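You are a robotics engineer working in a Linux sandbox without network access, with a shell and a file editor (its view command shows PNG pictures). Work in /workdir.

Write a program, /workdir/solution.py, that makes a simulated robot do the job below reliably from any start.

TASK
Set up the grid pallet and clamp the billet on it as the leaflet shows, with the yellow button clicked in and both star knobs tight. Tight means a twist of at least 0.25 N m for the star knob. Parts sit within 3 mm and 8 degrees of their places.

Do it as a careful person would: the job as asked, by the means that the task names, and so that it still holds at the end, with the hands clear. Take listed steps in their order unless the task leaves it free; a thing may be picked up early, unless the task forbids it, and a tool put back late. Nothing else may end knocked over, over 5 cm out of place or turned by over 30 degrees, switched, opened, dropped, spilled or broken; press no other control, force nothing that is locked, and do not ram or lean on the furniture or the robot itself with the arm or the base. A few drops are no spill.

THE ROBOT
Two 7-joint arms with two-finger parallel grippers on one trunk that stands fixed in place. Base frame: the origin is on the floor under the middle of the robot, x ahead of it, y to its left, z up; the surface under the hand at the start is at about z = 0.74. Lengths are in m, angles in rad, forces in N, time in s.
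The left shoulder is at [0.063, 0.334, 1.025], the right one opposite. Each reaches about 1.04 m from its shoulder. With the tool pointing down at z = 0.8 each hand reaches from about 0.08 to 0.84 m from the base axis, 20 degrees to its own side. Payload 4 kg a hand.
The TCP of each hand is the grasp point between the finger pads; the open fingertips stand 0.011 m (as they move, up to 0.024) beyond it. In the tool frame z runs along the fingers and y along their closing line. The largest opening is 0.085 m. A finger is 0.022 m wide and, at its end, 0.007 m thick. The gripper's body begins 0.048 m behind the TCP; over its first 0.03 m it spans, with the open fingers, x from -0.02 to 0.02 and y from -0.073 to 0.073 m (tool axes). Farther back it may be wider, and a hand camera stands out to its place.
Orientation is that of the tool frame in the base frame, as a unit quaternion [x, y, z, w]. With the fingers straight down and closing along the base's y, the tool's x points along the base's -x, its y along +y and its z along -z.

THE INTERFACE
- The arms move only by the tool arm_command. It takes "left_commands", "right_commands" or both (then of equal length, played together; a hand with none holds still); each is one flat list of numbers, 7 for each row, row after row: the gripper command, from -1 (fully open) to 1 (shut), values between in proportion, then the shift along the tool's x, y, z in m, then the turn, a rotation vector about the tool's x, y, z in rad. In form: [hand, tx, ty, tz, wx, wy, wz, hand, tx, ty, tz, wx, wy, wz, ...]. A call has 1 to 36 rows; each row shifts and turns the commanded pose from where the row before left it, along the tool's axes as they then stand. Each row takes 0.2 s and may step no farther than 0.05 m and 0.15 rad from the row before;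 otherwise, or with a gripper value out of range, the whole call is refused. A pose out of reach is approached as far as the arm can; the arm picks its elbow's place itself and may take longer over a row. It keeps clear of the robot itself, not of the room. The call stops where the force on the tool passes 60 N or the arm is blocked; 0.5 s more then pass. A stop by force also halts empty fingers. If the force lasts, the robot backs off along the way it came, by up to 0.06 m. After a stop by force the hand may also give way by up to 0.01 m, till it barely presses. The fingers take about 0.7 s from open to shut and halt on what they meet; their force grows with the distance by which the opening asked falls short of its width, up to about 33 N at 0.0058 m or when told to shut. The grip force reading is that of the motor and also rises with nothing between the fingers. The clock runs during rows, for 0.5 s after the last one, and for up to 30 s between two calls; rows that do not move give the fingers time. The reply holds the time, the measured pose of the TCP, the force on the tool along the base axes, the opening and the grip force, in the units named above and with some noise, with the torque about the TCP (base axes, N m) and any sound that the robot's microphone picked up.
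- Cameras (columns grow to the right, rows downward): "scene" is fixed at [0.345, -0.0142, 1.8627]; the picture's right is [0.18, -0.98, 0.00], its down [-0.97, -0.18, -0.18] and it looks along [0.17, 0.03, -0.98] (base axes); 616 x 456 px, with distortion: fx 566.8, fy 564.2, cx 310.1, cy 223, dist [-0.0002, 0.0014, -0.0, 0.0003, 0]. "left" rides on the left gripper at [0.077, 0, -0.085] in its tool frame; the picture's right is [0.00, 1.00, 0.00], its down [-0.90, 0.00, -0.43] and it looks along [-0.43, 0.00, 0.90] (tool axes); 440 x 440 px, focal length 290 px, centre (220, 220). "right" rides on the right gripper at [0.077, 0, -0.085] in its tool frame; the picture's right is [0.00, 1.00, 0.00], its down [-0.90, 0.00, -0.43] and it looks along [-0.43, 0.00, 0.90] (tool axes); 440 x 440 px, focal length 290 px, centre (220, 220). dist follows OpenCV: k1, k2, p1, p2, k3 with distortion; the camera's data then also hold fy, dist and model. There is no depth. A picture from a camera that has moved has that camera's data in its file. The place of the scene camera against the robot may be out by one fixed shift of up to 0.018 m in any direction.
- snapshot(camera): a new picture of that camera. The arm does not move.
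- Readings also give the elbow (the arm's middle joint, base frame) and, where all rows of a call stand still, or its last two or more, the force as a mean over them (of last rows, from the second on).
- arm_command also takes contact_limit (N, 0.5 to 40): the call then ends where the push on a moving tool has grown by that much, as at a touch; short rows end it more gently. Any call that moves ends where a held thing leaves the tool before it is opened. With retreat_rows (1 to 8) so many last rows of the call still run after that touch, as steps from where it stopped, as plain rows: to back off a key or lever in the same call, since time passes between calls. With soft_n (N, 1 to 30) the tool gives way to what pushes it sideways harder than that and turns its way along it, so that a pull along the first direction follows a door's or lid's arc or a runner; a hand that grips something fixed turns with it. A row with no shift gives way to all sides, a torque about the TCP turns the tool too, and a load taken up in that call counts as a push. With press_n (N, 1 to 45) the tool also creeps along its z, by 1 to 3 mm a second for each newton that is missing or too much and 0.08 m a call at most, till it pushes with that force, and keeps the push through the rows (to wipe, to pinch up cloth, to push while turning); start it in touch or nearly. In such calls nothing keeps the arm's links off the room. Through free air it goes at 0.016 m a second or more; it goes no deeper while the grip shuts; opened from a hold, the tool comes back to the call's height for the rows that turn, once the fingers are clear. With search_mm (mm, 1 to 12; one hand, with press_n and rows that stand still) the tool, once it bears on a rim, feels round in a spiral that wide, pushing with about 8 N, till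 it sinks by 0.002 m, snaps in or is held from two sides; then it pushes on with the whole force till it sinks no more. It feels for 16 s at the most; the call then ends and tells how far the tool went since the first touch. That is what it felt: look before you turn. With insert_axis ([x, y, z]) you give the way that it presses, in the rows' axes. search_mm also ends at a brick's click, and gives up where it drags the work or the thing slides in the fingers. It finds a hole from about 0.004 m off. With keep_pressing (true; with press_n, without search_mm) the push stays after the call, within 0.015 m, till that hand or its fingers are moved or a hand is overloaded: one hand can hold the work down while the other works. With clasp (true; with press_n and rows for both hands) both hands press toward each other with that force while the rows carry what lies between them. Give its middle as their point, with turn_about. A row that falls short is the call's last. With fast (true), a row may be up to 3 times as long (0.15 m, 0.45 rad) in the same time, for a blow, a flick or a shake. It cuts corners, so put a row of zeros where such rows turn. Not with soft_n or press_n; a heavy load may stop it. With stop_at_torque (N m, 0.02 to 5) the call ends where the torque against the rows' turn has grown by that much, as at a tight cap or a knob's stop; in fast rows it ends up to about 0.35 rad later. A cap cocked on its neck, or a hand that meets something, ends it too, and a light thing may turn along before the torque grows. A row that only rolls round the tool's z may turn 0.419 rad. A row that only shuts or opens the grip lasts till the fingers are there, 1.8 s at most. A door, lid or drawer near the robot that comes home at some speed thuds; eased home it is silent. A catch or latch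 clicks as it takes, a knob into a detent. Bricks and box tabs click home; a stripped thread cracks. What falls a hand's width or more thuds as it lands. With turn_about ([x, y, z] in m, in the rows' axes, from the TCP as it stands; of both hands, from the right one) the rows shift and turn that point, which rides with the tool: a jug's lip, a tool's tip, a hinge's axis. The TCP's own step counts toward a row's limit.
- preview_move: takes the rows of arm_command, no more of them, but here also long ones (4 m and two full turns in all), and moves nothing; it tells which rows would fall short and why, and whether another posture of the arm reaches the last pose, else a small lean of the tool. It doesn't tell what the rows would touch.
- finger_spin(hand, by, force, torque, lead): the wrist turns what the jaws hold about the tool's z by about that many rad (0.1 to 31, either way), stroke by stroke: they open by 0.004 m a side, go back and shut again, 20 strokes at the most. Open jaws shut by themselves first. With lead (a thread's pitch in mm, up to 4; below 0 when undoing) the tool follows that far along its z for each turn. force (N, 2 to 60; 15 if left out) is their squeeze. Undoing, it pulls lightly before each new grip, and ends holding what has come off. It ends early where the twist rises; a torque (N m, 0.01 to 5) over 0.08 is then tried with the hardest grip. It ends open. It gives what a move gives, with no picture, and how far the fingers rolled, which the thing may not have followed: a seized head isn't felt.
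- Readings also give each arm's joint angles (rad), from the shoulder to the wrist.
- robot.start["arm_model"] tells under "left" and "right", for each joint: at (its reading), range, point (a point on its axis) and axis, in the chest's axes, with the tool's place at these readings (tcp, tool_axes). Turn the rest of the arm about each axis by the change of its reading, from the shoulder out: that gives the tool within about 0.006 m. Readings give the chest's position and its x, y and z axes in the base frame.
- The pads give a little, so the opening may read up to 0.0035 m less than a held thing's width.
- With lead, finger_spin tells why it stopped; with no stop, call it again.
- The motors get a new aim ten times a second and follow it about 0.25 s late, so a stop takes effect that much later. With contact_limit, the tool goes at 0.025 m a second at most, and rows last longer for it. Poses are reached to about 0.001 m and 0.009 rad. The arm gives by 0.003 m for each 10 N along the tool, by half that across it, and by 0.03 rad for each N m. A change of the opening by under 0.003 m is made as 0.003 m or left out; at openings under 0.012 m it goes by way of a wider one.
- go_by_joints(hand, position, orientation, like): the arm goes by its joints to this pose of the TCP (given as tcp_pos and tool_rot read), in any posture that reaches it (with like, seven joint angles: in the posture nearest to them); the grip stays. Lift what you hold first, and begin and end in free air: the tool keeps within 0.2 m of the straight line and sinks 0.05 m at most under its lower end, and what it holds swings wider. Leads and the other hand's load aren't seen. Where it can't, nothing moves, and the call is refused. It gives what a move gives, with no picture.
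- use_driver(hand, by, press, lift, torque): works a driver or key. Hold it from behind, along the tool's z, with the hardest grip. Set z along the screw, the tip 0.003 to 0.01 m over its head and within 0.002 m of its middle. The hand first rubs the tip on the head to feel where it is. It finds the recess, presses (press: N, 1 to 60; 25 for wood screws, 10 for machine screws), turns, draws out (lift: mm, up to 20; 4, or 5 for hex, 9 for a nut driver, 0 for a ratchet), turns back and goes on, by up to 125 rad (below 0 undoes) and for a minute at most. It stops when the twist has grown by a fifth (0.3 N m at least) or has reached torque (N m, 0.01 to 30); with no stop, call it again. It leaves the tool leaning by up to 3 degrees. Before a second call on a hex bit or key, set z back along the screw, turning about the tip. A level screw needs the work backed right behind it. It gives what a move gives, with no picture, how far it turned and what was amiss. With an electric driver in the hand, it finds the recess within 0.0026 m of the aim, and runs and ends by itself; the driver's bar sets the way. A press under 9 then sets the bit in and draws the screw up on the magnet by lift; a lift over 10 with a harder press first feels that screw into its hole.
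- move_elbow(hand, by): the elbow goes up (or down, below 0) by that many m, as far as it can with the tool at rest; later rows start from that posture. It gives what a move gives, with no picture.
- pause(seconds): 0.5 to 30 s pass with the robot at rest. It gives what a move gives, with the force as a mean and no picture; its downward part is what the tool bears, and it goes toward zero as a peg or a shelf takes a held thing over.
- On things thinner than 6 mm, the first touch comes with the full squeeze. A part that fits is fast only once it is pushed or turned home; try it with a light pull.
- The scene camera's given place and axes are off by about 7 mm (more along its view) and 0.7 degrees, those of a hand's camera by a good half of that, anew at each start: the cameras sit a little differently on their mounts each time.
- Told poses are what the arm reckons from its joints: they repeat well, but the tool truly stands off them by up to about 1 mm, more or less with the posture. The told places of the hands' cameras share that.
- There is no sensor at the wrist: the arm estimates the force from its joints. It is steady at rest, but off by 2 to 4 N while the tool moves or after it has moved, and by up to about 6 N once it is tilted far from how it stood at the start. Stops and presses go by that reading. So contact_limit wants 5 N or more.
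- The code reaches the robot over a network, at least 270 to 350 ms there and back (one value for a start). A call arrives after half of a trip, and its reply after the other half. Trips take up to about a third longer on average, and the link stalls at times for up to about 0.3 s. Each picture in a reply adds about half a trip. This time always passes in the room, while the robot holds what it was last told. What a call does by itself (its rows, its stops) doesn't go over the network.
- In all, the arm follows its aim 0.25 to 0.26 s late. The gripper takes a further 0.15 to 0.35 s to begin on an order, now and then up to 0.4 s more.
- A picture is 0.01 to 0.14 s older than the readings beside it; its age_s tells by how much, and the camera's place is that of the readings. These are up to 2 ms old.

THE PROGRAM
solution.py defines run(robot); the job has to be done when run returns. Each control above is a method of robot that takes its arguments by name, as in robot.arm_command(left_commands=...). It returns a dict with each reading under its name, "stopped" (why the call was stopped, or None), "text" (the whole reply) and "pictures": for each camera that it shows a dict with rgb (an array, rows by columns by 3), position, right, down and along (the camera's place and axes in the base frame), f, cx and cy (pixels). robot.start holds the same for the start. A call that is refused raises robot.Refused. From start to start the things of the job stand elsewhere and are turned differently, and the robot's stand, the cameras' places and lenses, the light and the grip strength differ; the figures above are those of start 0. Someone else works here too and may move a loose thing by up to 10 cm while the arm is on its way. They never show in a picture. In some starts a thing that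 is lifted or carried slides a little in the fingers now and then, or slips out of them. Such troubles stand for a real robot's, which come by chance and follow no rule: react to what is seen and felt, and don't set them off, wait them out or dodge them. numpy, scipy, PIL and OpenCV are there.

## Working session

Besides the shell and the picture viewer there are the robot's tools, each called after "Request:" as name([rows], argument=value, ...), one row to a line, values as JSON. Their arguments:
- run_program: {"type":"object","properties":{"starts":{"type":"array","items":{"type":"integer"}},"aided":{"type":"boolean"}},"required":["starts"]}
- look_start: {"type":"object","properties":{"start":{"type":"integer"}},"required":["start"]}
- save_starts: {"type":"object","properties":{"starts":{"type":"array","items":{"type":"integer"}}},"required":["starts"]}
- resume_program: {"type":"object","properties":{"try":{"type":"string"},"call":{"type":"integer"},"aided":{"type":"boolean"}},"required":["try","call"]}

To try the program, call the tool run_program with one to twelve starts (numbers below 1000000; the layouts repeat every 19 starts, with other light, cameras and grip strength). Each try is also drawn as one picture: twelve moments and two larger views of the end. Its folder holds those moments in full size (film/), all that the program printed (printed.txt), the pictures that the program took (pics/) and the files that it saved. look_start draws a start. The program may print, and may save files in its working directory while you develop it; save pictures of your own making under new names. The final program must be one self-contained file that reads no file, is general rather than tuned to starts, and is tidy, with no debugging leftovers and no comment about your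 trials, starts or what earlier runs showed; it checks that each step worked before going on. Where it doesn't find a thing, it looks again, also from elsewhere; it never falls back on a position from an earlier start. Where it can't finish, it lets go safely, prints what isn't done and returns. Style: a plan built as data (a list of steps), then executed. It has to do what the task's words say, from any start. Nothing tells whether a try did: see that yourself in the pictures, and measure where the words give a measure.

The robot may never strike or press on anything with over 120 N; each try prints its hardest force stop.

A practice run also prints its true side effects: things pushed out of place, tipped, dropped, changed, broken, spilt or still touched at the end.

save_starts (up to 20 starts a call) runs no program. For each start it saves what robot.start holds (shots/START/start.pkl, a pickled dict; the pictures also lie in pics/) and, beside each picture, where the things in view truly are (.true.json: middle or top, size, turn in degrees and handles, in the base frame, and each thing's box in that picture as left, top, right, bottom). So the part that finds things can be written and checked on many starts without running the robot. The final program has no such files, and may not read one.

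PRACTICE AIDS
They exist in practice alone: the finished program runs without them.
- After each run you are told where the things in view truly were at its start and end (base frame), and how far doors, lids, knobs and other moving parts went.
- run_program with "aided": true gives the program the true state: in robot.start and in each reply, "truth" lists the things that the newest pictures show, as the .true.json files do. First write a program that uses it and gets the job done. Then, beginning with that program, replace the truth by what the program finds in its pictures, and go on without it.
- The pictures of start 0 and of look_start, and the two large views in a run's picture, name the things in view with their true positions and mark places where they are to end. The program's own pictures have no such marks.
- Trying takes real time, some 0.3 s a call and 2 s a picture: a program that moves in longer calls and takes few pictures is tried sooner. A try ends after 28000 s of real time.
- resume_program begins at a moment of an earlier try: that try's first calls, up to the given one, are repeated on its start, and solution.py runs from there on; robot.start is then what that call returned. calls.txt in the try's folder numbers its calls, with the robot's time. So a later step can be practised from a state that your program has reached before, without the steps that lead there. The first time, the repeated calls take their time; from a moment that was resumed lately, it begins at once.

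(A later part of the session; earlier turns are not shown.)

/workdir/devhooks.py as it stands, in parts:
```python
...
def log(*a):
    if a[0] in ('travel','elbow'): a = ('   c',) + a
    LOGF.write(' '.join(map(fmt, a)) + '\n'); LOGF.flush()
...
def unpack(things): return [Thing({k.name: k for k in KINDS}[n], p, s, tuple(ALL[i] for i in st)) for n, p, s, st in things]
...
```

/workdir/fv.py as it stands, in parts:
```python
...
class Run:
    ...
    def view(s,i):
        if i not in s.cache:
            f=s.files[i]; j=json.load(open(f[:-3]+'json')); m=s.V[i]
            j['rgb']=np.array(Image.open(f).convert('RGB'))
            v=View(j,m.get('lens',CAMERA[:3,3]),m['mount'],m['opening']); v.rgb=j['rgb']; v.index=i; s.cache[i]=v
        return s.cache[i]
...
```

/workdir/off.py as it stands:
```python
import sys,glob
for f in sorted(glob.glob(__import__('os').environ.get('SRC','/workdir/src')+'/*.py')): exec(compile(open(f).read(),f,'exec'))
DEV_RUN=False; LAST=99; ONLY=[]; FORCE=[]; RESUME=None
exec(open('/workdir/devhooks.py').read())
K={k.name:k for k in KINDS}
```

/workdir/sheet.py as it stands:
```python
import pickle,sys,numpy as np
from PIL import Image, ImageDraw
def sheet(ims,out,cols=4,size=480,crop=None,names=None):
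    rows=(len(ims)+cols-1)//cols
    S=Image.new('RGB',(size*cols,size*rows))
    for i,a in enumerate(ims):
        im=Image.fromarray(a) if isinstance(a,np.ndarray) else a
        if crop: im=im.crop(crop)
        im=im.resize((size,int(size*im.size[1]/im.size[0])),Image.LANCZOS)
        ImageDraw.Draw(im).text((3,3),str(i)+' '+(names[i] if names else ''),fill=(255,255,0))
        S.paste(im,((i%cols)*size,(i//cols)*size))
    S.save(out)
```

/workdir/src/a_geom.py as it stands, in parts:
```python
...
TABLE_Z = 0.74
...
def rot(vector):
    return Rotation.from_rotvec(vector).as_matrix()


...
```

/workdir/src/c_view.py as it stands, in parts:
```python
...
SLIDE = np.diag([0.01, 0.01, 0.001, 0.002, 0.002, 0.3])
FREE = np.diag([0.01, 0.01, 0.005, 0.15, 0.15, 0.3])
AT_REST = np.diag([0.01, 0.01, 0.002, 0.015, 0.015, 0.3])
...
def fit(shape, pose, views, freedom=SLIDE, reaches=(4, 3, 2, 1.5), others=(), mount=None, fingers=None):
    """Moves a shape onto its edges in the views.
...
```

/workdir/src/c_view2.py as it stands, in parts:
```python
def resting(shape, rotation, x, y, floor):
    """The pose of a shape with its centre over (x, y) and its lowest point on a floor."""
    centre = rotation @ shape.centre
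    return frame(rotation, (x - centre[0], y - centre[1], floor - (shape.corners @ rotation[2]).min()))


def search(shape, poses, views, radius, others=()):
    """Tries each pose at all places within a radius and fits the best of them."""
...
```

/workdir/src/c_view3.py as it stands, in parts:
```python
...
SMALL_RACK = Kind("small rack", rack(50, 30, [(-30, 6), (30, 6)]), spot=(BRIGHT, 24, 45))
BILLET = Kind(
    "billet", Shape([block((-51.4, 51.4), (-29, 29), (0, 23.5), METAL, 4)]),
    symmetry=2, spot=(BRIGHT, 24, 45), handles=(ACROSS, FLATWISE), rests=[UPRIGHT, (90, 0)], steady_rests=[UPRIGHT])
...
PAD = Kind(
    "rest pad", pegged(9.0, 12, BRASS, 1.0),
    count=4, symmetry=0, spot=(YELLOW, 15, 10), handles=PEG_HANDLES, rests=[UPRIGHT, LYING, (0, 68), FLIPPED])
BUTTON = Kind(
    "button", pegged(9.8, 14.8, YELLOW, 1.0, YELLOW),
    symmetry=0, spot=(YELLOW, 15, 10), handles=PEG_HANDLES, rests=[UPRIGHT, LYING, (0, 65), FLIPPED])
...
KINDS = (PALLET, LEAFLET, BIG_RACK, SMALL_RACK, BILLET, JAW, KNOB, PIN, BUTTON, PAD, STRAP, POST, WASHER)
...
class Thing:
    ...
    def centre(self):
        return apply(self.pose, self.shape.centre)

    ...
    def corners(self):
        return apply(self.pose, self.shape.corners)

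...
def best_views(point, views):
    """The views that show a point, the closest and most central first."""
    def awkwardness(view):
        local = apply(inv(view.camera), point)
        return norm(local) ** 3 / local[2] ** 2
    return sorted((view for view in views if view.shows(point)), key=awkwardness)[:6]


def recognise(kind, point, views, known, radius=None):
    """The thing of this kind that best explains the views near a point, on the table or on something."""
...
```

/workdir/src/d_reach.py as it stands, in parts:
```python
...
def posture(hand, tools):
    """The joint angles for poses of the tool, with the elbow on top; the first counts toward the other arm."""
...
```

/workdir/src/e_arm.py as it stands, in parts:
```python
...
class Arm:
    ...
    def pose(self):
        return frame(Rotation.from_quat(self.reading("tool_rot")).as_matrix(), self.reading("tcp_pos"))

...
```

```bash
cd /workdir; for r in runs/02[0-5]_*; do echo -n "$r: "; grep -m1 -E '^   leaflet' $r/log.txt | tr '\n' ' '; grep -m1 -E '^   small rack' $r/log.txt| tr '\n' ' ' ; grep -m1 -E '^   billet' $r/log.txt | tr '\n' ' '; echo; done | sed 's/runs\///; s/   / /g; s/tilt 0 //g' | cut -c1-200
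```

```text
020_start1:  leaflet [ 0.809 -0.048  0.882] yaw 7 s0.89  small rack [ 0.38  -0.38 0.751] yaw 90 s0.86  billet [0.339 0.031 0.751] yaw 81 s0.85 
020_start3:  leaflet [ 0.752 -0.055  0.882] yaw -4 s0.77  small rack [ 0.37  -0.415  0.751] yaw 115 s0.89  billet [ 0.29  -0.037  0.752] yaw 117 s0.80 
020_start4:  leaflet [ 0.931 -0.266  0.881] yaw 8 s0.92  small rack [ 0.526 -0.489  0.75 ] yaw 75 s0.89  billet [ 0.478 -0.297  0.751] yaw 83 s0.91 
020_start5:  leaflet [ 0.75  -0.147  0.882] yaw 4 s0.88  small rack [ 0.379 -0.373  0.75 ] yaw 114 s0.91  billet [ 0.297 -0.037  0.75 ] yaw 179 s0.82 
021_start11:  leaflet [0.821 0.039 0.882] yaw 8 s0.90  small rack [ 0.378 -0.281  0.75 ] yaw 90 s0.85  billet [0.353 0.088 0.751] yaw 158 s0.90 
021_start15:  leaflet [ 0.908 -0.157  0.883] yaw 1 s0.94  small rack [ 0.481 -0.43 0.751] yaw 90 s0.91  billet [ 0.471 -0.084  0.751] yaw 93 s0.87 
021_start3:  leaflet [ 0.752 -0.054  0.882] yaw -4 s0.77  small rack [ 0.37  -0.415  0.751] yaw 115 s0.89  billet [ 0.29  -0.037  0.752] yaw 117 s0.76 
021_start6:  leaflet [ 0.756 -0.172  0.883] yaw 3 s0.92  small rack [ 0.332 -0.379  0.751] yaw 90 s0.88  billet [ 0.303 -0.045  0.751] yaw 38 s0.79 
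022_start10:  leaflet [0.809 0.047 0.882] yaw 6 s0.92  small rack [ 0.38 -0.33  0.75] yaw 90 s0.86  billet [ 0.336 -0.014  0.751] yaw 141 s0.82 
022_start15:  leaflet [ 0.908 -0.156  0.883] yaw 1 s0.94  small rack [ 0.481 -0.43 0.751] yaw 90 s0.92  billet [ 0.471 -0.084  0.751] yaw 93 s0.86 
022_start4:  leaflet [ 0.931 -0.266  0.881] yaw 8 s0.91  small rack [ 0.527 -0.488  0.75 ] yaw 75 s0.88  billet [ 0.478 -0.297  0.751] yaw 83 s0.92 
022_start9:  leaflet [ 0.904 -0.253  0.882] yaw -9 s0.92  small rack [ 0.481 -0.48 0.75 ] yaw 90 s0.92  billet [ 0.478 -0.181  0.751] yaw 95 s0.90 
023_start0:  leaflet [ 0.872 -0.014  0.882] yaw 5 s0.82  small rack [ 0.427 -0.329  0.75 ] yaw 90 s0.93  billet [ 0.403 -0.044  0.751] yaw 87 s0.70 
023_start12:  leaflet [ 0.917 -0.123  0.88 ] yaw 1 s0.85  small rack [ 0.48  -0.43 0.749] yaw 91 s0.91  billet [ 0.44  -0.187  0.75 ] yaw 38 s0.87 
023_start13:  leaflet [ 0.859 -0.044  0.882] yaw -1 s0.90  small rack [ 0.411 -0.365  0.75 ] yaw 103 s0.93  billet [ 0.405 -0.238  0.751] yaw 28 s0.90 
023_start14:  leaflet [ 0.871 -0.013  0.882] yaw -3 s0.94  small rack [ 0.431 -0.429  0.751] yaw 90 s0.91  billet [ 0.401 -0.098  0.751] yaw 82 s0.91 
023_start16:  leaflet [ 0.812 -0.223  0.882] yaw -1 s0.88  small rack [ 0.352 -0.453  0.751] yaw 99 s0.87  billet [ 0.386 -0.037  0.75 ] yaw 112 s0.80 
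023_start17:  leaflet [ 0.933 -0.034  0.883] yaw -2 s0.89  small rack [ 0.567 -0.313  0.751] yaw 81 s0.82  billet [ 0.497 -0.135  0.751] yaw 71 s0.84 
023_start18:  leaflet [ 0.912 -0.14 0.883] yaw 3 s0.91  small rack [ 0.48  -0.329  0.75 ] yaw 91 s0.92  billet [ 0.464 -0.101  0.751] yaw 120 s0.86 
023_start2:  leaflet [ 0.838 -0.144  0.881] yaw -3 s0.86  small rack [ 0.43 -0.38  0.75] yaw 90 s0.91  billet [ 0.397 -0.11 0.751] yaw 21 s0.76 
024_start24:  leaflet [ 0.75  -0.147  0.882] yaw 4 s0.91  small rack [ 0.379 -0.371  0.751] yaw 114 s0.87  billet [ 0.299 -0.035  0.752] yaw 179 s0.86 
024_start25:  leaflet [ 0.755 -0.172  0.883] yaw 3 s0.89  small rack [ 0.331 -0.379  0.751] yaw 90 s0.87  billet [ 0.302 -0.045  0.752] yaw 38 s0.79 
024_start26:  leaflet [0.885 0.017 0.882] yaw -2 s0.93  small rack [ 0.43  -0.279  0.749] yaw 90 s0.91  billet [0.435 0.179 0.751] yaw 116 s0.84 
024_start27:  leaflet [0.861 0.009 0.883] yaw -4 s0.81  small rack [ 0.427 -0.279  0.75 ] yaw 90 s0.92  billet [0.406 0.215 0.751] yaw 12 s0.94 
024_start30:  leaflet [0.822 0.039 0.881] yaw 8 s0.88  small rack [ 0.378 -0.281  0.75 ] yaw 90 s0.81  billet [0.355 0.088 0.752] yaw 158 s0.89 
024_start34:  leaflet [ 0.908 -0.157  0.883] yaw 1 s0.93  small rack [ 0.481 -0.43 0.751] yaw 90 s0.93  billet [ 0.471 -0.084  0.752] yaw 93 s0.88 
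024_start39:  leaflet [ 0.809 -0.048  0.882] yaw 7 s0.89  small rack [ 0.38  -0.38 0.752] yaw 90 s0.91  billet [0.339 0.031 0.751] yaw 81 s0.89 
024_start41:  leaflet [ 0.752 -0.054  0.882] yaw -4 s0.86  small rack [ 0.369 -0.414  0.75 ] yaw 115 s0.92  billet [ 0.289 -0.036  0.751] yaw 116 s0.85 
025_start28:  leaflet [ 0.904 -0.254  0.882] yaw -9 s0.91  small rack [ 0.481 -0.48 0.75 ] yaw 90 s0.93  billet [ 0.477 -0.182  0.751] yaw 95 s0.87 
025_start29:  leaflet [0.809 0.047 0.882] yaw 6 s0.90  small rack [ 0.381 -0.33 0.751] yaw 90 s0.92  billet [ 0.335 -0.014  0.751] yaw 141 s0.88 
025_start32:  leaflet [ 0.859 -0.044  0.882] yaw -1 s0.92  small rack [ 0.41  -0.365  0.75 ] yaw 103 s0.93  billet [ 0.404 -0.238  0.751] yaw 28 s0.88 
025_start42:  leaflet [ 0.932 -0.264  0.882] yaw 8 s0.89  small rack [ 0.528 -0.488  0.751] yaw 75 s0.90  billet [ 0.479 -0.297  0.752] yaw 83 s0.90 
025_start43:  leaflet [ 0.751 -0.146  0.882] yaw 4 s0.90  small rack [ 0.38  -0.371  0.751] yaw 114 s0.91  billet [ 0.299 -0.035  0.751] yaw -1 s0.83 
025_start60:  leaflet [ 0.752 -0.054  0.883] yaw -4 s0.92  small rack [ 0.293 -0.035  0.756] tilt 6 yaw 116 s0.71  billet [ 0.37  -0.412  0.752] yaw 115 s0.65 
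025_start79:  small rack [ 0.371 -0.414  0.75 ] yaw 115 s0.89  billet [ 0.291 -0.036  0.752] yaw 117 s0.75 
025_start98:  small rack [ 0.371 -0.413  0.751] yaw 115 s0.91  billet [ 0.29  -0.035  0.752] yaw 117 s0.73 
```

```bash
cd /workdir; export OMP_NUM_THREADS=1 OPENBLAS_NUM_THREADS=1; python3 - <<'E'
import json,glob
for f in sorted(glob.glob('shots/3/pics/*scene.true.json')+glob.glob('shots/3/*scene.true.json')):
    j=json.load(open(f)); 
    print(type(j)); 
    for t in (j if isinstance(j,list) else j.get('things',j)): print(str(t)[:200])
E
ls shots/3 shots/3/pics
```

```text
<class 'dict'>
{'name': 'grid pallet', 'centre': [0.5, -0.064, 0.788], 'size': [0.224, 0.167, 0.096], 'yaw': 151.0, 'tilt': 0, 'foot_top_z': [0.74, 0.836], 'box': [258, 183, 403, 275]}
{'name': 'rest pad', 'centre': [0.76, 0.148, 0.754], 'size': [0.018, 0.018, 0.023], 'yaw': 64.0, 'tilt': 180, 'foot_top_z': [0.743, 0.766], 'box': [129, 239, 140, 253]}
{'name': 'rest pad', 'centre': [0.336, 0.371, 0.751], 'size': [0.018, 0.018, 0.023], 'yaw': 63.0, 'tilt': 0, 'foot_top_z': [0.74, 0.763], 'box': [249, 390, 266, 415]}
{'name': 'rest pad', 'centre': [0.251, 0.306, 0.751], 'size': [0.018, 0.018, 0.023], 'yaw': 55.0, 'tilt': 0, 'foot_top_z': [0.74, 0.763], 'box': [349, 384, 366, 408]}
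{'name': 'rest pad', 'centre': [0.346, 0.324, 0.751], 'size': [0.018, 0.018, 0.023], 'yaw': -164.0, 'tilt': 0, 'foot_top_z': [0.74, 0.763], 'box': [267, 365, 283, 388]}
{'name': 'stop pin', 'centre': [0.626, -0.403, 0.76], 'size': [0.016, 0.016, 0.041], 'yaw': -38.0, 'tilt': 0, 'foot_top_z': [0.74, 0.781], 'box': [347, 166, 355, 184]}
{'name': 'stop pin', 'centre': [0.511, -0.234, 0.76], 'size': [0.016, 0.016, 0.041], 'yaw': 75.0, 'tilt': 0, 'foot_top_z': [0.74, 0.781], 'box': [359, 193, 367, 214]}
{'name': 'stop pin', 'centre': [0.355, -0.292, 0.76], 'size': [0.016, 0.016, 0.041], 'yaw': 19.0, 'tilt': 0, 'foot_top_z': [0.74, 0.781], 'box': [443, 198, 452, 219]}
{'name': 'heel post', 'centre': [0.357, 0.221, 0.764], 'size': [0.018, 0.018, 0.047], 'yaw': -94.0, 'tilt': 0, 'foot_top_z': [0.74, 0.787], 'box': [307, 305, 321, 342]}
{'name': 'heel post', 'centre': [0.381, 0.137, 0.764], 'size': [0.018, 0.018, 0.047], 'yaw': -112.0, 'tilt': 0, 'foot_top_z': [0.74, 0.787], 'box': [323, 275, 337, 309]}
{'name': 'aluminium billet', 'centre': [0.29, -0.035, 0.752], 'size': [0.103, 0.058, 0.024], 'yaw': 116.0, 'tilt': 0, 'foot_top_z': [0.74, 0.764], 'box': [412, 248, 457, 291]}
{'name': 'side jaw', 'centre': [0.362, -0.527, 0.755], 'size': [0.084, 0.033, 0.039], 'yaw': -164.0, 'tilt': 78, 'foot_top_z': [0.735, 0.775], 'box': [458, 170, 496, 189]}
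{'name': 'strap clamp', 'centre': [0.754, 0.212, 0.747], 'size': [0.076, 0.024, 0.014], 'yaw': -5.0, 'tilt': 0, 'foot_top_z': [0.74, 0.754], 'box': [87, 252, 129, 277]}
{'name': 'thick washer', 'centre': [0.605, 0.172, 0.744], 'size': [0.022, 0.022, 0.009], 'yaw': -73.0, 'tilt': 0, 'foot_top_z': [0.74, 0.749], 'box': [186, 272, 201, 282]}
{'name': 'strap clamp', 'centre': [0.595, 0.338, 0.747], 'size': [0.076, 0.024, 0.014], 'yaw': 65.0, 'tilt': 0, 'foot_top_z': [0.74, 0.754], 'box': [81, 312, 145, 343]}
{'name': 'thick washer', 'centre': [0.378, 0.382, 0.744], 'size': [0.022, 0.022, 0.009], 'yaw': 172.0, 'tilt': 0, 'foot_top_z': [0.74, 0.749], 'box': [210, 392, 231, 412]}
shots/3:
pics
start.pkl

shots/3/pics:
000_left.json
000_left.png
000_left.true.json
000_right.json
000_right.png
000_right.true.json
000_scene.json
000_scene.png
000_scene.true.json
```

```bash
cd /workdir; export OMP_NUM_THREADS=1 OPENBLAS_NUM_THREADS=1; cat > rv.py <<'E'
from fv import *
import off,time,re
def logged(R,name):
    for l in open(R.dir+'/log.txt'):
        m=re.match(r'   %s \[(.*)\] tilt (\S+) yaw (\S+)'%name,l)
        if m: return np.array(m[1].split(),float),np.radians(float(m[3]))
names=[os.path.basename(d) for d in sorted(glob.glob('runs/02[0-5]_*'))]
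part=int(sys.argv[1])
for name in names[part::2]:
    R=Run(name); views=[R.view(i) for i in range(15)]
    a,b=logged(R,'small rack'),logged(R,'billet')
    if name=='025_start60': a,b=b,a
    pal=logged(R,'pallet'); lf=logged(R,'leaflet')
    out=[]
    for c,yaw in (a,b):
        vs=best_views(c,views)
        for kind in (SMALL_RACK,BILLET):
            ms=[fit(kind.shape,resting(kind.shape,rot(Z*(yaw+t)),*c[:2],TABLE_Z),vs,SLIDE) for t in (0,np.pi)]
            m=max(ms,key=lambda m:m.evidence)
            f=fit(kind.shape,m.pose,vs,FREE)
            out.append('%.2f/%.2f'%(m.support,f.support))
    print(name,'atRack',*out[:2],' atBillet',*out[2:],' leaflet-pallet',(lf[0]-pal[0])[:2] if lf else None,flush=True)
E
python3 rv.py 0 > /tmp/o0 & python3 rv.py 1 > /tmp/o1; wait; sort /tmp/o0 /tmp/o1
```

```text
020_start1 atRack 0.86/0.86 0.66/0.71  atBillet 0.53/0.58 0.84/0.84  leaflet-pallet [0.309 0.02 ]
020_start3 atRack 0.89/0.89 0.67/0.73  atBillet 0.47/0.61 0.78/0.79  leaflet-pallet [0.252 0.011]
020_start4 atRack 0.89/0.90 0.58/0.64  atBillet 0.50/0.55 0.91/0.91  leaflet-pallet [ 0.269 -0.045]
020_start5 atRack 0.91/0.91 0.67/0.73  atBillet 0.39/0.59 0.82/0.83  leaflet-pallet [ 0.287 -0.067]
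021_start11 atRack 0.85/0.85 0.63/0.65  atBillet 0.53/0.59 0.90/0.90  leaflet-pallet [0.292 0.018]
021_start15 atRack 0.91/0.92 0.62/0.66  atBillet 0.50/0.54 0.86/0.87  leaflet-pallet [ 0.259 -0.002]
021_start3 atRack 0.89/0.89 0.66/0.73  atBillet 0.48/0.59 0.76/0.78  leaflet-pallet [0.252 0.012]
021_start6 atRack 0.88/0.89 0.65/0.85  atBillet 0.42/0.59 0.79/0.79  leaflet-pallet [ 0.272 -0.087]
022_start10 atRack 0.86/0.87 0.66/0.74  atBillet 0.46/0.63 0.82/0.82  leaflet-pallet [0.302 0.117]
022_start15 atRack 0.92/0.92 0.61/0.68  atBillet 0.49/0.54 0.86/0.87  leaflet-pallet [ 0.259 -0.001]
022_start4 atRack 0.89/0.89 0.62/0.66  atBillet 0.51/0.55 0.92/0.92  leaflet-pallet [ 0.269 -0.045]
022_start9 atRack 0.91/0.92 0.65/0.71  atBillet 0.45/0.53 0.90/0.90  leaflet-pallet [ 0.279 -0.096]
023_start0 atRack 0.93/0.93 0.61/0.66  atBillet 0.41/0.44 0.71/0.72  leaflet-pallet [ 0.302 -0.024]
023_start12 atRack 0.91/0.91 0.61/0.66  atBillet 0.46/0.55 0.87/0.87  leaflet-pallet [0.317 0.   ]
023_start13 atRack 0.93/0.93 0.66/0.72  atBillet 0.49/0.54 0.90/0.90  leaflet-pallet [0.297 0.009]
023_start14 atRack 0.91/0.91 0.60/0.67  atBillet 0.52/0.53 0.91/0.91  leaflet-pallet [0.284 0.148]
023_start16 atRack 0.87/0.88 0.58/0.83  atBillet 0.43/0.55 0.80/0.81  leaflet-pallet [ 0.267 -0.087]
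023_start17 atRack 0.82/0.82 0.59/0.59  atBillet 0.45/0.51 0.84/0.84  leaflet-pallet [0.261 0.055]
023_start18 atRack 0.92/0.92 0.63/0.66  atBillet 0.47/0.54 0.87/0.87  leaflet-pallet [ 0.284 -0.111]
023_start2 atRack 0.91/0.92 0.66/0.70  atBillet 0.48/0.54 0.78/0.78  leaflet-pallet [ 0.269 -0.07 ]
024_start24 atRack 0.87/0.88 0.65/0.72  atBillet 0.45/0.59 0.86/0.86  leaflet-pallet [ 0.287 -0.069]
024_start25 atRack 0.87/0.87 0.66/0.77  atBillet 0.46/0.58 0.79/0.80  leaflet-pallet [ 0.272 -0.087]
024_start26 atRack 0.88/0.88 0.61/0.70  atBillet 0.51/0.51 0.84/0.86  leaflet-pallet [0.301 0.027]
024_start27 atRack 0.88/0.88 0.57/0.64  atBillet 0.49/0.52 0.82/0.82  leaflet-pallet [ 0.285 -0.013]
024_start30 atRack 0.81/0.81 0.66/0.69  atBillet 0.57/0.65 0.89/0.90  leaflet-pallet [0.293 0.019]
024_start34 atRack 0.93/0.93 0.67/0.69  atBillet 0.56/0.56 0.88/0.88  leaflet-pallet [ 0.259 -0.002]
024_start39 atRack 0.91/0.91 0.65/0.69  atBillet 0.56/0.60 0.89/0.89  leaflet-pallet [0.308 0.022]
024_start41 atRack 0.92/0.93 0.65/0.74  atBillet 0.49/0.63 0.85/0.87  leaflet-pallet [0.253 0.011]
025_start28 atRack 0.93/0.93 0.67/0.69  atBillet 0.46/0.52 0.87/0.87  leaflet-pallet [ 0.279 -0.096]
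025_start29 atRack 0.92/0.93 0.72/0.79  atBillet 0.47/0.60 0.88/0.88  leaflet-pallet [0.302 0.118]
025_start32 atRack 0.93/0.93 0.66/0.73  atBillet 0.49/0.55 0.88/0.88  leaflet-pallet [0.298 0.008]
025_start42 atRack 0.90/0.90 0.62/0.63  atBillet 0.52/0.60 0.90/0.90  leaflet-pallet [ 0.269 -0.044]
025_start43 atRack 0.91/0.91 0.64/0.79  atBillet 0.51/0.55 0.83/0.83  leaflet-pallet [ 0.288 -0.069]
025_start60 atRack 0.92/0.93 0.67/0.73  atBillet 0.43/0.69 0.80/0.85  leaflet-pallet [0.253 0.01 ]
025_start79 atRack 0.89/0.90 0.67/0.75  atBillet 0.46/0.58 0.77/0.78  leaflet-pallet None
025_start98 atRack 0.91/0.91 0.67/0.74  atBillet 0.52/0.61 0.73/0.75  leaflet-pallet None
```

```bash
cd /workdir; python3 - <<'E'
import glob,re,os,numpy as np
for d in sorted(glob.glob('runs/02[0-5]_*')):
    Q=[];EL=[]
    for l in open(d+'/log.txt'):
        m=re.search(r' q \[(.*?)\]',l)
        if m: Q.append(np.array(m[1].split(),float))
        m=re.search(r'elbow \[(.*?)\]',l)
        if m: EL.append(np.array(m[1].split(),float))
    Q=np.array(Q);EL=np.array(EL)
    bad=EL[abs(EL[:,2])>0.8]
    print(os.path.basename(d),len(Q),'minq2 %.1f maxq3 %.1f maxq1 %.1f'%(Q[:,1].min(),abs(Q[:,2]).max(),abs(Q[:,0]).max()),'elbow',len(EL),'bad',len(bad),bad[:2,:4].round(1).tolist())
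E
python3 - <<'E'
import pickle
s=pickle.load(open('/workdir/shots/3/start.pkl','rb'))
for h in ('left','right'):
    m=s['arm_model'][h]
    print(h,{k:v for k,v in m.items() if k!='joints'} if isinstance(m,dict) else m)
    if isinstance(m,dict) and 'joints' in m:
        for j in m['joints']: print(j)
E
```

```text
020_start1 393 minq2 -0.2 maxq3 1.2 maxq1 1.6 elbow 57 bad 2 [[0.3, 0.2, -1.1, 1.8], [0.4, -0.2, -0.9, 2.4]]
020_start3 258 minq2 -0.1 maxq3 1.0 maxq1 1.3 elbow 50 bad 3 [[0.1, 0.1, -0.8, 1.8], [-0.1, 0.2, -0.9, 2.0]]
020_start4 199 minq2 0.0 maxq3 1.1 maxq1 1.6 elbow 36 bad 0 []
020_start5 410 minq2 0.0 maxq3 1.1 maxq1 1.7 elbow 52 bad 1 [[0.2, 0.2, -0.9, 1.8]]
021_start11 191 minq2 -0.1 maxq3 1.5 maxq1 1.5 elbow 31 bad 1 [[0.1, 0.1, -0.8, 1.8]]
021_start15 197 minq2 -0.1 maxq3 1.0 maxq1 1.3 elbow 54 bad 0 []
021_start3 240 minq2 -0.1 maxq3 1.3 maxq1 1.6 elbow 44 bad 2 [[-0.0, 0.3, 0.8, 1.6], [-0.1, 0.3, 0.8, 1.6]]
021_start6 257 minq2 0.0 maxq3 1.2 maxq1 1.5 elbow 39 bad 1 [[0.2, 0.3, -1.0, 1.7]]
022_start10 369 minq2 0.0 maxq3 1.1 maxq1 1.6 elbow 48 bad 1 [[0.2, 0.2, -0.9, 1.8]]
022_start15 252 minq2 0.0 maxq3 1.3 maxq1 1.5 elbow 35 bad 1 [[0.1, 0.3, -0.8, 1.6]]
022_start4 391 minq2 0.0 maxq3 1.0 maxq1 1.6 elbow 44 bad 0 []
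022_start9 377 minq2 0.0 maxq3 1.3 maxq1 1.6 elbow 45 bad 1 [[0.2, 0.2, -1.0, 1.8]]
023_start0 355 minq2 0.0 maxq3 1.4 maxq1 1.7 elbow 45 bad 1 [[0.4, 0.1, -0.8, 1.8]]
023_start12 321 minq2 0.0 maxq3 1.0 maxq1 1.5 elbow 26 bad 0 []
023_start13 395 minq2 0.0 maxq3 1.3 maxq1 1.6 elbow 53 bad 2 [[-0.9, 1.2, 0.8, 0.9], [-0.1, 0.3, 0.9, 1.6]]
023_start14 339 minq2 0.0 maxq3 1.2 maxq1 1.8 elbow 34 bad 1 [[0.1, 0.1, -0.8, 1.8]]
023_start16 321 minq2 0.0 maxq3 1.4 maxq1 1.6 elbow 29 bad 0 []
023_start17 368 minq2 0.0 maxq3 1.3 maxq1 1.5 elbow 26 bad 0 []
023_start18 377 minq2 0.0 maxq3 1.0 maxq1 1.6 elbow 32 bad 0 []
023_start2 359 minq2 0.0 maxq3 1.3 maxq1 1.6 elbow 50 bad 1 [[-0.0, 0.3, 0.8, 1.6]]
024_start24 395 minq2 0.0 maxq3 1.1 maxq1 1.8 elbow 55 bad 1 [[1.6, 0.3, -0.8, 2.3]]
024_start25 401 minq2 -0.1 maxq3 1.1 maxq1 1.7 elbow 53 bad 0 []
024_start26 311 minq2 0.0 maxq3 1.0 maxq1 1.4 elbow 37 bad 1 [[0.3, 0.2, -1.0, 1.8]]
024_start27 340 minq2 -0.1 maxq3 1.2 maxq1 1.4 elbow 45 bad 2 [[-0.0, 0.2, -0.9, 1.9], [0.2, 0.1, -0.8, 2.0]]
024_start30 330 minq2 0.0 maxq3 1.3 maxq1 1.5 elbow 36 bad 0 []
024_start34 405 minq2 0.0 maxq3 1.3 maxq1 1.5 elbow 45 bad 0 []
024_start39 381 minq2 -0.2 maxq3 1.1 maxq1 1.6 elbow 47 bad 2 [[0.1, -0.1, 0.8, 2.3], [-0.1, 1.3, -1.1, 0.7]]
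024_start41 161 minq2 0.0 maxq3 1.3 maxq1 1.2 elbow 58 bad 0 []
025_start28 317 minq2 0.0 maxq3 1.1 maxq1 1.5 elbow 34 bad 1 [[0.1, 0.1, -0.8, 1.8]]
025_start29 336 minq2 0.0 maxq3 1.2 maxq1 1.5 elbow 42 bad 0 []
025_start32 339 minq2 0.0 maxq3 1.0 maxq1 1.4 elbow 35 bad 0 []
025_start42 367 minq2 0.0 maxq3 1.3 maxq1 1.7 elbow 43 bad 0 []
025_start43 341 minq2 0.0 maxq3 1.1 maxq1 1.8 elbow 43 bad 0 []
025_start60 390 minq2 0.0 maxq3 1.3 maxq1 1.6 elbow 50 bad 0 []
025_start79 36 minq2 -1.3 maxq3 3.1 maxq1 3.1 elbow 20 bad 11 [[1.3, -0.2, -2.0, 1.0], [0.8, 0.6, -3.1, 1.6]]
025_start98 394 minq2 0.0 maxq3 1.1 maxq1 1.4 elbow 47 bad 1 [[0.3, 0.2, -1.0, 1.8]]
left {'at': [-0.32847, 0.4468, -0.77597, 1.57743, 0.32481, 1.25053, 2.63964], 'range': [[-3.05433, 3.05433], [-2.19911, 2.19911], [-3.05433, 3.05433], [0.03491, 2.53073], [-3.05433, 3.05433], [-2.04204, 2.04204], [-3.05433, 3.05433]], 'point': [[0.06, 0.33, -0.1284], [0.0583, 0.3351, 0.0], [0.1423, 0.3705, 0.1897], [0.226, 0.3942, 0.3814], [0.3971, 0.2935, 0.3178], [0.4852, 0.245, 0.2844], [0.4852, 0.2449, 0.117]], 'axis': [[0.0, 0.0, -1.0], [-0.3226, 0.9465, 0.0], [0.409, 0.1394, 0.9018], [0.3676, 0.8794, -0.3027], [0.8325, -0.4562, -0.3145], [0.4806, 0.8769, 0.0002], [0.0004, 0.0, -1.0]], 'slides': [False, False, False, False, False, False, False], 'tcp': [0.4853, 0.2449, -0.0251], 'tool_axes': [[-1.0, -0.0005, -0.0004], [-0.0005, 1.0, 0.0], [0.0004, 0.0, -1.0]]}
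right {'at': [0.28135, 0.40317, -0.41207, 1.39295, 0.1604, 1.37689, 2.44835], 'range': [[-3.05433, 3.05433], [-2.19911, 2.19911], [-3.05433, 3.05433], [0.03491, 2.53073], [-3.05433, 3.05433], [-2.04204, 2.04204], [-3.05433, 3.05433]], 'point': [[0.06, -0.33, -0.1284], [0.0615, -0.3352, 0.0], [0.1426, -0.3184, 0.1935], [0.218, -0.2905, 0.388], [0.3713, -0.1546, 0.3492], [0.4511, -0.0879, 0.3289], [0.4511, -0.0876, 0.1615]], 'axis': [[0.0, 0.0, 1.0], [-0.2776, 0.9607, 0.0], [-0.3769, -0.1089, -0.9198], [-0.6082, 0.7781, 0.1571], [-0.7542, -0.6282, 0.1912], [-0.6399, 0.7684, 0.0004], [-0.001, -0.0013, 1.0]], 'slides': [False, False, False, False, False, False, False], 'tcp': [0.4513, -0.0874, 0.0194], 'tool_axes': [[-1.0, -0.0012, -0.001], [-0.0012, 1.0, 0.0013], [0.001, 0.0013, -1.0]]}
```

```bash
cd /workdir; export OMP_NUM_THREADS=1 OPENBLAS_NUM_THREADS=1; cat src/b_shapes.py | head -60; cat > rv2.py <<'E'
from fv import *
import off,time,re
names=[os.path.basename(d) for d in sorted(glob.glob('runs/02[2-5]_*'))]
part=int(sys.argv[1])
for name in names[part::2]:
    if not os.path.exists('runs/%s/state00.pkl'%name): continue
    R=Run(name); views=[R.view(i) for i in range(15)]
    things=unpack(pickle.load(open(R.dir+'/state00.pkl','rb'))['things'])
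    out=[]
    for t in things:
        if t.kind not in (PAD,BUTTON): continue
        others=[o for o in things if o is not t]; vs=best_views(t.centre,views)
        rival=BUTTON if t.kind is PAD else PAD
        a=fit(t.shape,t.pose,vs,AT_REST,others=others)
        b=fit(rival.shape,resting(rival.shape,t.pose[:3,:3],*t.centre[:2],t.corners[:,2].min()),vs,AT_REST,others=others)
        out.append('%s %.2f/%.2f'%(t.kind.name[0],a.support,b.support))
    q2=min(posture(R.V[i]['hand'],R.view(i).tool)[1] for i in range(len(R.V)))
    print(name,*out,'minq2 %.2f'%q2,flush=True)
E
python3 rv2.py 0 > /tmp/o0 & python3 rv2.py 1 > /tmp/o1; wait; sort /tmp/o0 /tmp/o1
```

```text
# ---------------------------------------------------------------- shapes (in mm)

GREY = 0        # the first of a picture's channels; the depths of blue, green, red and yellow follow

# The columns of an edge sample: its place and direction, the normals of its two faces, its length and its paint.
POINT, TANGENT, FACE_A, FACE_B = (slice(first, first + 3) for first in (0, 3, 6, 9))
LENGTH, CHANNEL, SIGN, EXACTNESS, SIDES = range(12, 17)


class Paint(NamedTuple):
    channel: int            # the picture's channel that shows it
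    sign: int               # of that channel's step from outside to inside; 0 for either
    exactness: float = 1.0  # of its edges: glints make them vague
    sides: float = 1.0      # how well the edges show that don't bound a top face


BLUE, GREEN, RED, YELLOW = (Paint(channel, 1) for channel in range(1, 5))
BLACK, BRIGHT, BRASS = Paint(GREY, -1), Paint(GREY, 1), YELLOW._replace(sides=0.4)
METAL, STEEL = Paint(GREY, 0, sides=0.1), Paint(GREY, 0, exactness=0.2)


def hull_planes(points):
    """The faces of the convex hull, each as its outward normal and its offset."""
    planes = ConvexHull(points).equations
    return planes[np.unique(planes[:, :3].round(3), axis=0, return_index=True)[1]]


def edge_samples(starts, ends, faces_a, faces_b, paint, spacing):
    """Samples along straight edges, one row for each."""
    starts, ends, faces_a, faces_b = (np.reshape(a, (-1, 3)) for a in (starts, ends, faces_a, faces_b))
    lengths = norm(ends - starts, axis=1)
    counts = np.ceil(lengths / (spacing * MM)).astype(int)
    edge = np.repeat(np.arange(len(counts)), counts)
    along = np.concatenate([(np.arange(n) + 0.5) / n for n in counts])[:, None]
    span = (ends - starts)[edge]
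    return np.c_[starts[edge] + along * span, unit(span), faces_a[edge], faces_b[edge],
                 (lengths / counts)[edge], np.tile(paint, (len(edge), 1))]


@dataclass
class Solid:
    """A piece of a shape: its edges for the cameras, and a convex core that hides things."""
    edges: np.ndarray
    corners: np.ndarray
    core: np.ndarray


def loft(rings, paint, spacing=2.5, inset=0.4):
    """The solid through a stack of outlines, which run anticlockwise round the stack's axis."""
    rings = np.asarray(rings, float) * MM
    ahead = np.roll(rings, -1, axis=1)
    sides = unit(np.cross(ahead[1:] - rings[:-1], rings[1:] - ahead[:-1]))
    cap = np.broadcast_to(unit(np.cross(rings[0], ahead[0]).sum(0)), (1, *rings.shape[1:]))
    faces = np.concatenate([-cap, sides, cap])
    edges = np.r_[edge_samples(rings, ahead, faces[:-1], faces[1:], paint, spacing),
                  edge_samples(rings[:-1], rings[1:], np.roll(sides, 1, axis=1), sides, paint, spacing)]
    corners = rings.reshape(-1, 3)
    return Solid(edges, corners, hull_planes(corners) + [0, 0, 0, inset * MM])
022_start10 b 0.63/0.58 r 0.79/0.38 r 0.74/0.37 r 0.74/0.43 r 0.71/0.43 minq2 -0.02
022_start15 b 0.67/0.61 r 0.74/0.32 r 0.72/0.37 r 0.63/0.32 r 0.56/0.37 minq2 0.01
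022_start4 b 0.66/0.56 r 0.75/0.33 r 0.68/0.37 r 0.68/0.35 r 0.66/0.34 minq2 -0.05
022_start9 b 0.63/0.59 r 0.76/0.40 r 0.76/0.39 r 0.74/0.44 r 0.72/0.34 minq2 -0.03
023_start0 r 0.80/0.43 r 0.80/0.40 r 0.74/0.34 r 0.69/0.40 minq2 -0.00
023_start12 b 0.61/0.59 r 0.74/0.34 r 0.69/0.39 r 0.68/0.39 r 0.67/0.30 minq2 0.00
023_start13 b 0.66/0.67 r 0.76/0.39 r 0.75/0.34 r 0.74/0.36 r 0.73/0.36 minq2 -0.00
023_start14 b 0.68/0.60 r 0.79/0.39 r 0.76/0.36 r 0.73/0.40 r 0.73/0.33 minq2 0.01
023_start16 b 0.67/0.59 r 0.76/0.41 r 0.71/0.37 r 0.69/0.36 r 0.63/0.33 minq2 0.01
023_start17 b 0.63/0.55 r 0.77/0.37 r 0.72/0.37 r 0.73/0.35 r 0.70/0.30 minq2 0.00
023_start18 b 0.72/0.60 r 0.77/0.34 r 0.72/0.34 r 0.70/0.35 r 0.70/0.32 minq2 0.00
023_start2 b 0.64/0.60 r 0.81/0.42 r 0.73/0.47 r 0.72/0.40 r 0.69/0.36 minq2 0.00
024_start24 b 0.65/0.54 r 0.74/0.46 r 0.71/0.38 r 0.65/0.29 r 0.65/0.33 minq2 0.00
024_start25 b 0.58/0.62 r 0.76/0.40 r 0.74/0.33 r 0.67/0.37 r 0.59/0.41 minq2 -0.06
024_start26 b 0.63/0.58 r 0.77/0.39 r 0.74/0.40 r 0.73/0.44 r 0.72/0.33 minq2 -0.00
024_start27 b 0.54/0.53 r 0.80/0.44 r 0.80/0.40 r 0.74/0.34 r 0.59/0.38 minq2 -0.08
024_start30 b 0.55/0.51 r 0.73/0.38 r 0.67/0.32 r 0.62/0.32 r 0.49/0.18 minq2 -0.00
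024_start34 b 0.69/0.62 r 0.74/0.34 r 0.73/0.38 r 0.70/0.36 r 0.61/0.46 minq2 0.01
024_start39 b 0.71/0.57 r 0.81/0.44 r 0.76/0.37 r 0.73/0.34 r 0.63/0.49 minq2 -0.17
024_start41 b 0.71/0.57 r 0.78/0.43 r 0.77/0.39 r 0.65/0.33 r 0.54/0.32 minq2 -0.00
025_start28 b 0.65/0.60 r 0.73/0.40 r 0.71/0.35 r 0.70/0.35 r 0.70/0.44 minq2 0.00
025_start29 b 0.70/0.65 r 0.80/0.43 r 0.79/0.36 r 0.78/0.44 r 0.76/0.44 minq2 0.00
025_start32 b 0.68/0.71 r 0.76/0.39 r 0.75/0.35 r 0.73/0.37 r 0.72/0.37 minq2 -0.00
025_start42 b 0.62/0.51 r 0.75/0.34 r 0.73/0.35 r 0.71/0.33 r 0.71/0.34 minq2 0.00
025_start43 b 0.67/0.55 r 0.75/0.43 r 0.75/0.47 r 0.73/0.35 r 0.70/0.32 minq2 0.01
025_start60 b 0.71/0.55 r 0.78/0.46 r 0.78/0.45 r 0.75/0.46 r 0.62/0.34 minq2 -0.00
025_start98 b 0.63/0.45 r 0.76/0.44 r 0.75/0.41 r 0.64/0.31 minq2 0.01
```

```bash
cd /workdir; export OMP_NUM_THREADS=1 OPENBLAS_NUM_THREADS=1; cat > rv2.py <<'E'
from fv import *
import off,time,re
names=[os.path.basename(d) for d in sorted(glob.glob('runs/02[0-5]_*'))]
part=int(sys.argv[1])
for name in names[part::2]:
    if not os.path.exists('runs/%s/state00.pkl'%name): continue
    R=Run(name); views=[R.view(i) for i in range(15)]
    things=unpack(pickle.load(open(R.dir+'/state00.pkl','rb'))['things'])
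    out=[]
    base=[o for o in things if KINDS.index(o.kind)<KINDS.index(BUTTON)]
    for t in things:
        if t.kind not in (PAD,BUTTON): continue
        a,b=(recognise(k,t.centre,views,base,0.008) for k in (BUTTON,PAD))
        out.append('%s %.2f/%.2f(%+.2f)'%(t.kind.name[0],a.support,b.support,b.support-a.support))
    print(name,*out,flush=True)
E
python3 rv2.py 0 > /tmp/o0 & python3 rv2.py 1 > /tmp/o1; wait; sort /tmp/o0 /tmp/o1
```

```text
020_start1 b 0.66/0.55(-0.11) r 0.36/0.77(+0.41) r 0.32/0.69(+0.37) r 0.34/0.68(+0.34) r 0.50/0.55(+0.05)
020_start3 b 0.67/0.49(-0.18) r 0.42/0.71(+0.28) r 0.33/0.66(+0.33) r 0.28/0.53(+0.25)
020_start4 b 0.67/0.53(-0.14) r 0.31/0.75(+0.44) r 0.31/0.70(+0.38) r 0.32/0.67(+0.35) r 0.30/0.64(+0.34)
020_start5 b 0.67/0.64(-0.03) r 0.42/0.76(+0.33) r 0.37/0.71(+0.34) r 0.33/0.64(+0.31) r 0.33/0.61(+0.28)
021_start11 b 0.61/0.50(-0.10) r 0.40/0.81(+0.41) r 0.34/0.73(+0.39) r 0.39/0.72(+0.33) r 0.37/0.62(+0.24)
021_start15 b 0.68/0.62(-0.05) r 0.29/0.76(+0.46) r 0.37/0.73(+0.36) r 0.30/0.62(+0.32)
021_start3 b 0.67/0.48(-0.18) r 0.42/0.70(+0.28) r 0.35/0.64(+0.29) r 0.30/0.54(+0.24)
021_start6 b 0.64/0.60(-0.04) r 0.33/0.75(+0.42) r 0.36/0.72(+0.36) r 0.33/0.70(+0.37) r 0.42/0.61(+0.19)
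022_start10 b 0.63/0.57(-0.06) r 0.37/0.78(+0.42) r 0.35/0.75(+0.40) r 0.42/0.74(+0.32) r 0.42/0.71(+0.29)
022_start15 b 0.67/0.60(-0.07) r 0.31/0.74(+0.43) r 0.37/0.72(+0.35) r 0.30/0.62(+0.32) r 0.36/0.56(+0.21)
022_start4 b 0.66/0.56(-0.09) r 0.32/0.74(+0.42) r 0.34/0.68(+0.34) r 0.31/0.68(+0.37) r 0.28/0.66(+0.37)
022_start9 b 0.62/0.59(-0.03) r 0.40/0.76(+0.36) r 0.40/0.76(+0.36) r 0.44/0.74(+0.30) r 0.32/0.72(+0.40)
023_start0 r 0.44/0.79(+0.36) r 0.40/0.79(+0.38) r 0.37/0.74(+0.37) r 0.39/0.68(+0.29)
023_start12 b 0.61/0.58(-0.02) r 0.35/0.74(+0.38) r 0.35/0.68(+0.33) r 0.38/0.66(+0.28) r 0.30/0.67(+0.37)
023_start13 b 0.66/0.68(+0.02) r 0.39/0.76(+0.37) r 0.30/0.75(+0.45) r 0.33/0.74(+0.41) r 0.32/0.73(+0.41)
023_start14 b 0.67/0.60(-0.07) r 0.38/0.79(+0.41) r 0.37/0.76(+0.40) r 0.40/0.73(+0.33) r 0.33/0.72(+0.39)
023_start16 b 0.67/0.58(-0.09) r 0.38/0.76(+0.38) r 0.36/0.71(+0.35) r 0.32/0.68(+0.36) r 0.29/0.63(+0.33)
023_start17 b 0.64/0.54(-0.10) r 0.38/0.77(+0.39) r 0.36/0.72(+0.36) r 0.29/0.72(+0.42) r 0.34/0.69(+0.35)
023_start18 b 0.72/0.59(-0.13) r 0.33/0.76(+0.43) r 0.33/0.72(+0.40) r 0.35/0.70(+0.36) r 0.31/0.69(+0.39)
023_start2 b 0.66/0.59(-0.07) r 0.41/0.81(+0.40) r 0.46/0.72(+0.27) r 0.39/0.71(+0.32) r 0.36/0.68(+0.32)
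024_start24 b 0.65/0.54(-0.11) r 0.45/0.74(+0.29) r 0.40/0.71(+0.31) r 0.30/0.65(+0.35) r 0.35/0.65(+0.30)
024_start25 b 0.58/0.62(+0.04) r 0.41/0.75(+0.35) r 0.31/0.73(+0.41) r 0.36/0.66(+0.31) r 0.40/0.60(+0.20)
024_start26 b 0.62/0.57(-0.06) r 0.39/0.77(+0.38) r 0.40/0.74(+0.34) r 0.44/0.72(+0.28) r 0.32/0.71(+0.39)
024_start27 b 0.53/0.53(-0.01) r 0.43/0.80(+0.37) r 0.39/0.80(+0.41) r 0.30/0.74(+0.44) r 0.38/0.57(+0.20)
024_start30 b 0.55/0.52(-0.03) r 0.37/0.73(+0.36) r 0.29/0.66(+0.38) r 0.32/0.62(+0.30) r 0.31/0.48(+0.17)
024_start34 b 0.69/0.61(-0.08) r 0.34/0.74(+0.40) r 0.38/0.73(+0.35) r 0.35/0.69(+0.34) r 0.43/0.59(+0.16)
024_start39 b 0.71/0.56(-0.14) r 0.43/0.81(+0.38) r 0.32/0.75(+0.43) r 0.34/0.73(+0.39) r 0.49/0.57(+0.08)
024_start41 b 0.71/0.56(-0.14) r 0.42/0.77(+0.35) r 0.37/0.77(+0.40) r 0.38/0.64(+0.26) r 0.31/0.54(+0.23)
025_start28 b 0.65/0.60(-0.05) r 0.39/0.72(+0.33) r 0.36/0.71(+0.35) r 0.34/0.71(+0.37) r 0.44/0.70(+0.26)
025_start29 b 0.70/0.63(-0.06) r 0.41/0.79(+0.38) r 0.37/0.79(+0.42) r 0.43/0.78(+0.35) r 0.45/0.76(+0.31)
025_start32 b 0.68/0.71(+0.04) r 0.35/0.76(+0.40) r 0.39/0.75(+0.37) r 0.33/0.73(+0.40) r 0.32/0.72(+0.39)
025_start42 b 0.61/0.50(-0.10) r 0.34/0.75(+0.41) r 0.33/0.73(+0.40) r 0.32/0.71(+0.39) r 0.31/0.71(+0.40)
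025_start43 b 0.67/0.56(-0.11) r 0.42/0.75(+0.33) r 0.45/0.74(+0.29) r 0.37/0.74(+0.37) r 0.31/0.71(+0.39)
025_start60 b 0.71/0.55(-0.16) r 0.45/0.78(+0.33) r 0.45/0.78(+0.33) r 0.45/0.76(+0.30) r 0.39/0.62(+0.24)
025_start98 b 0.63/0.49(-0.14) r 0.42/0.75(+0.33) r 0.39/0.72(+0.33) r 0.32/0.64(+0.32)
```

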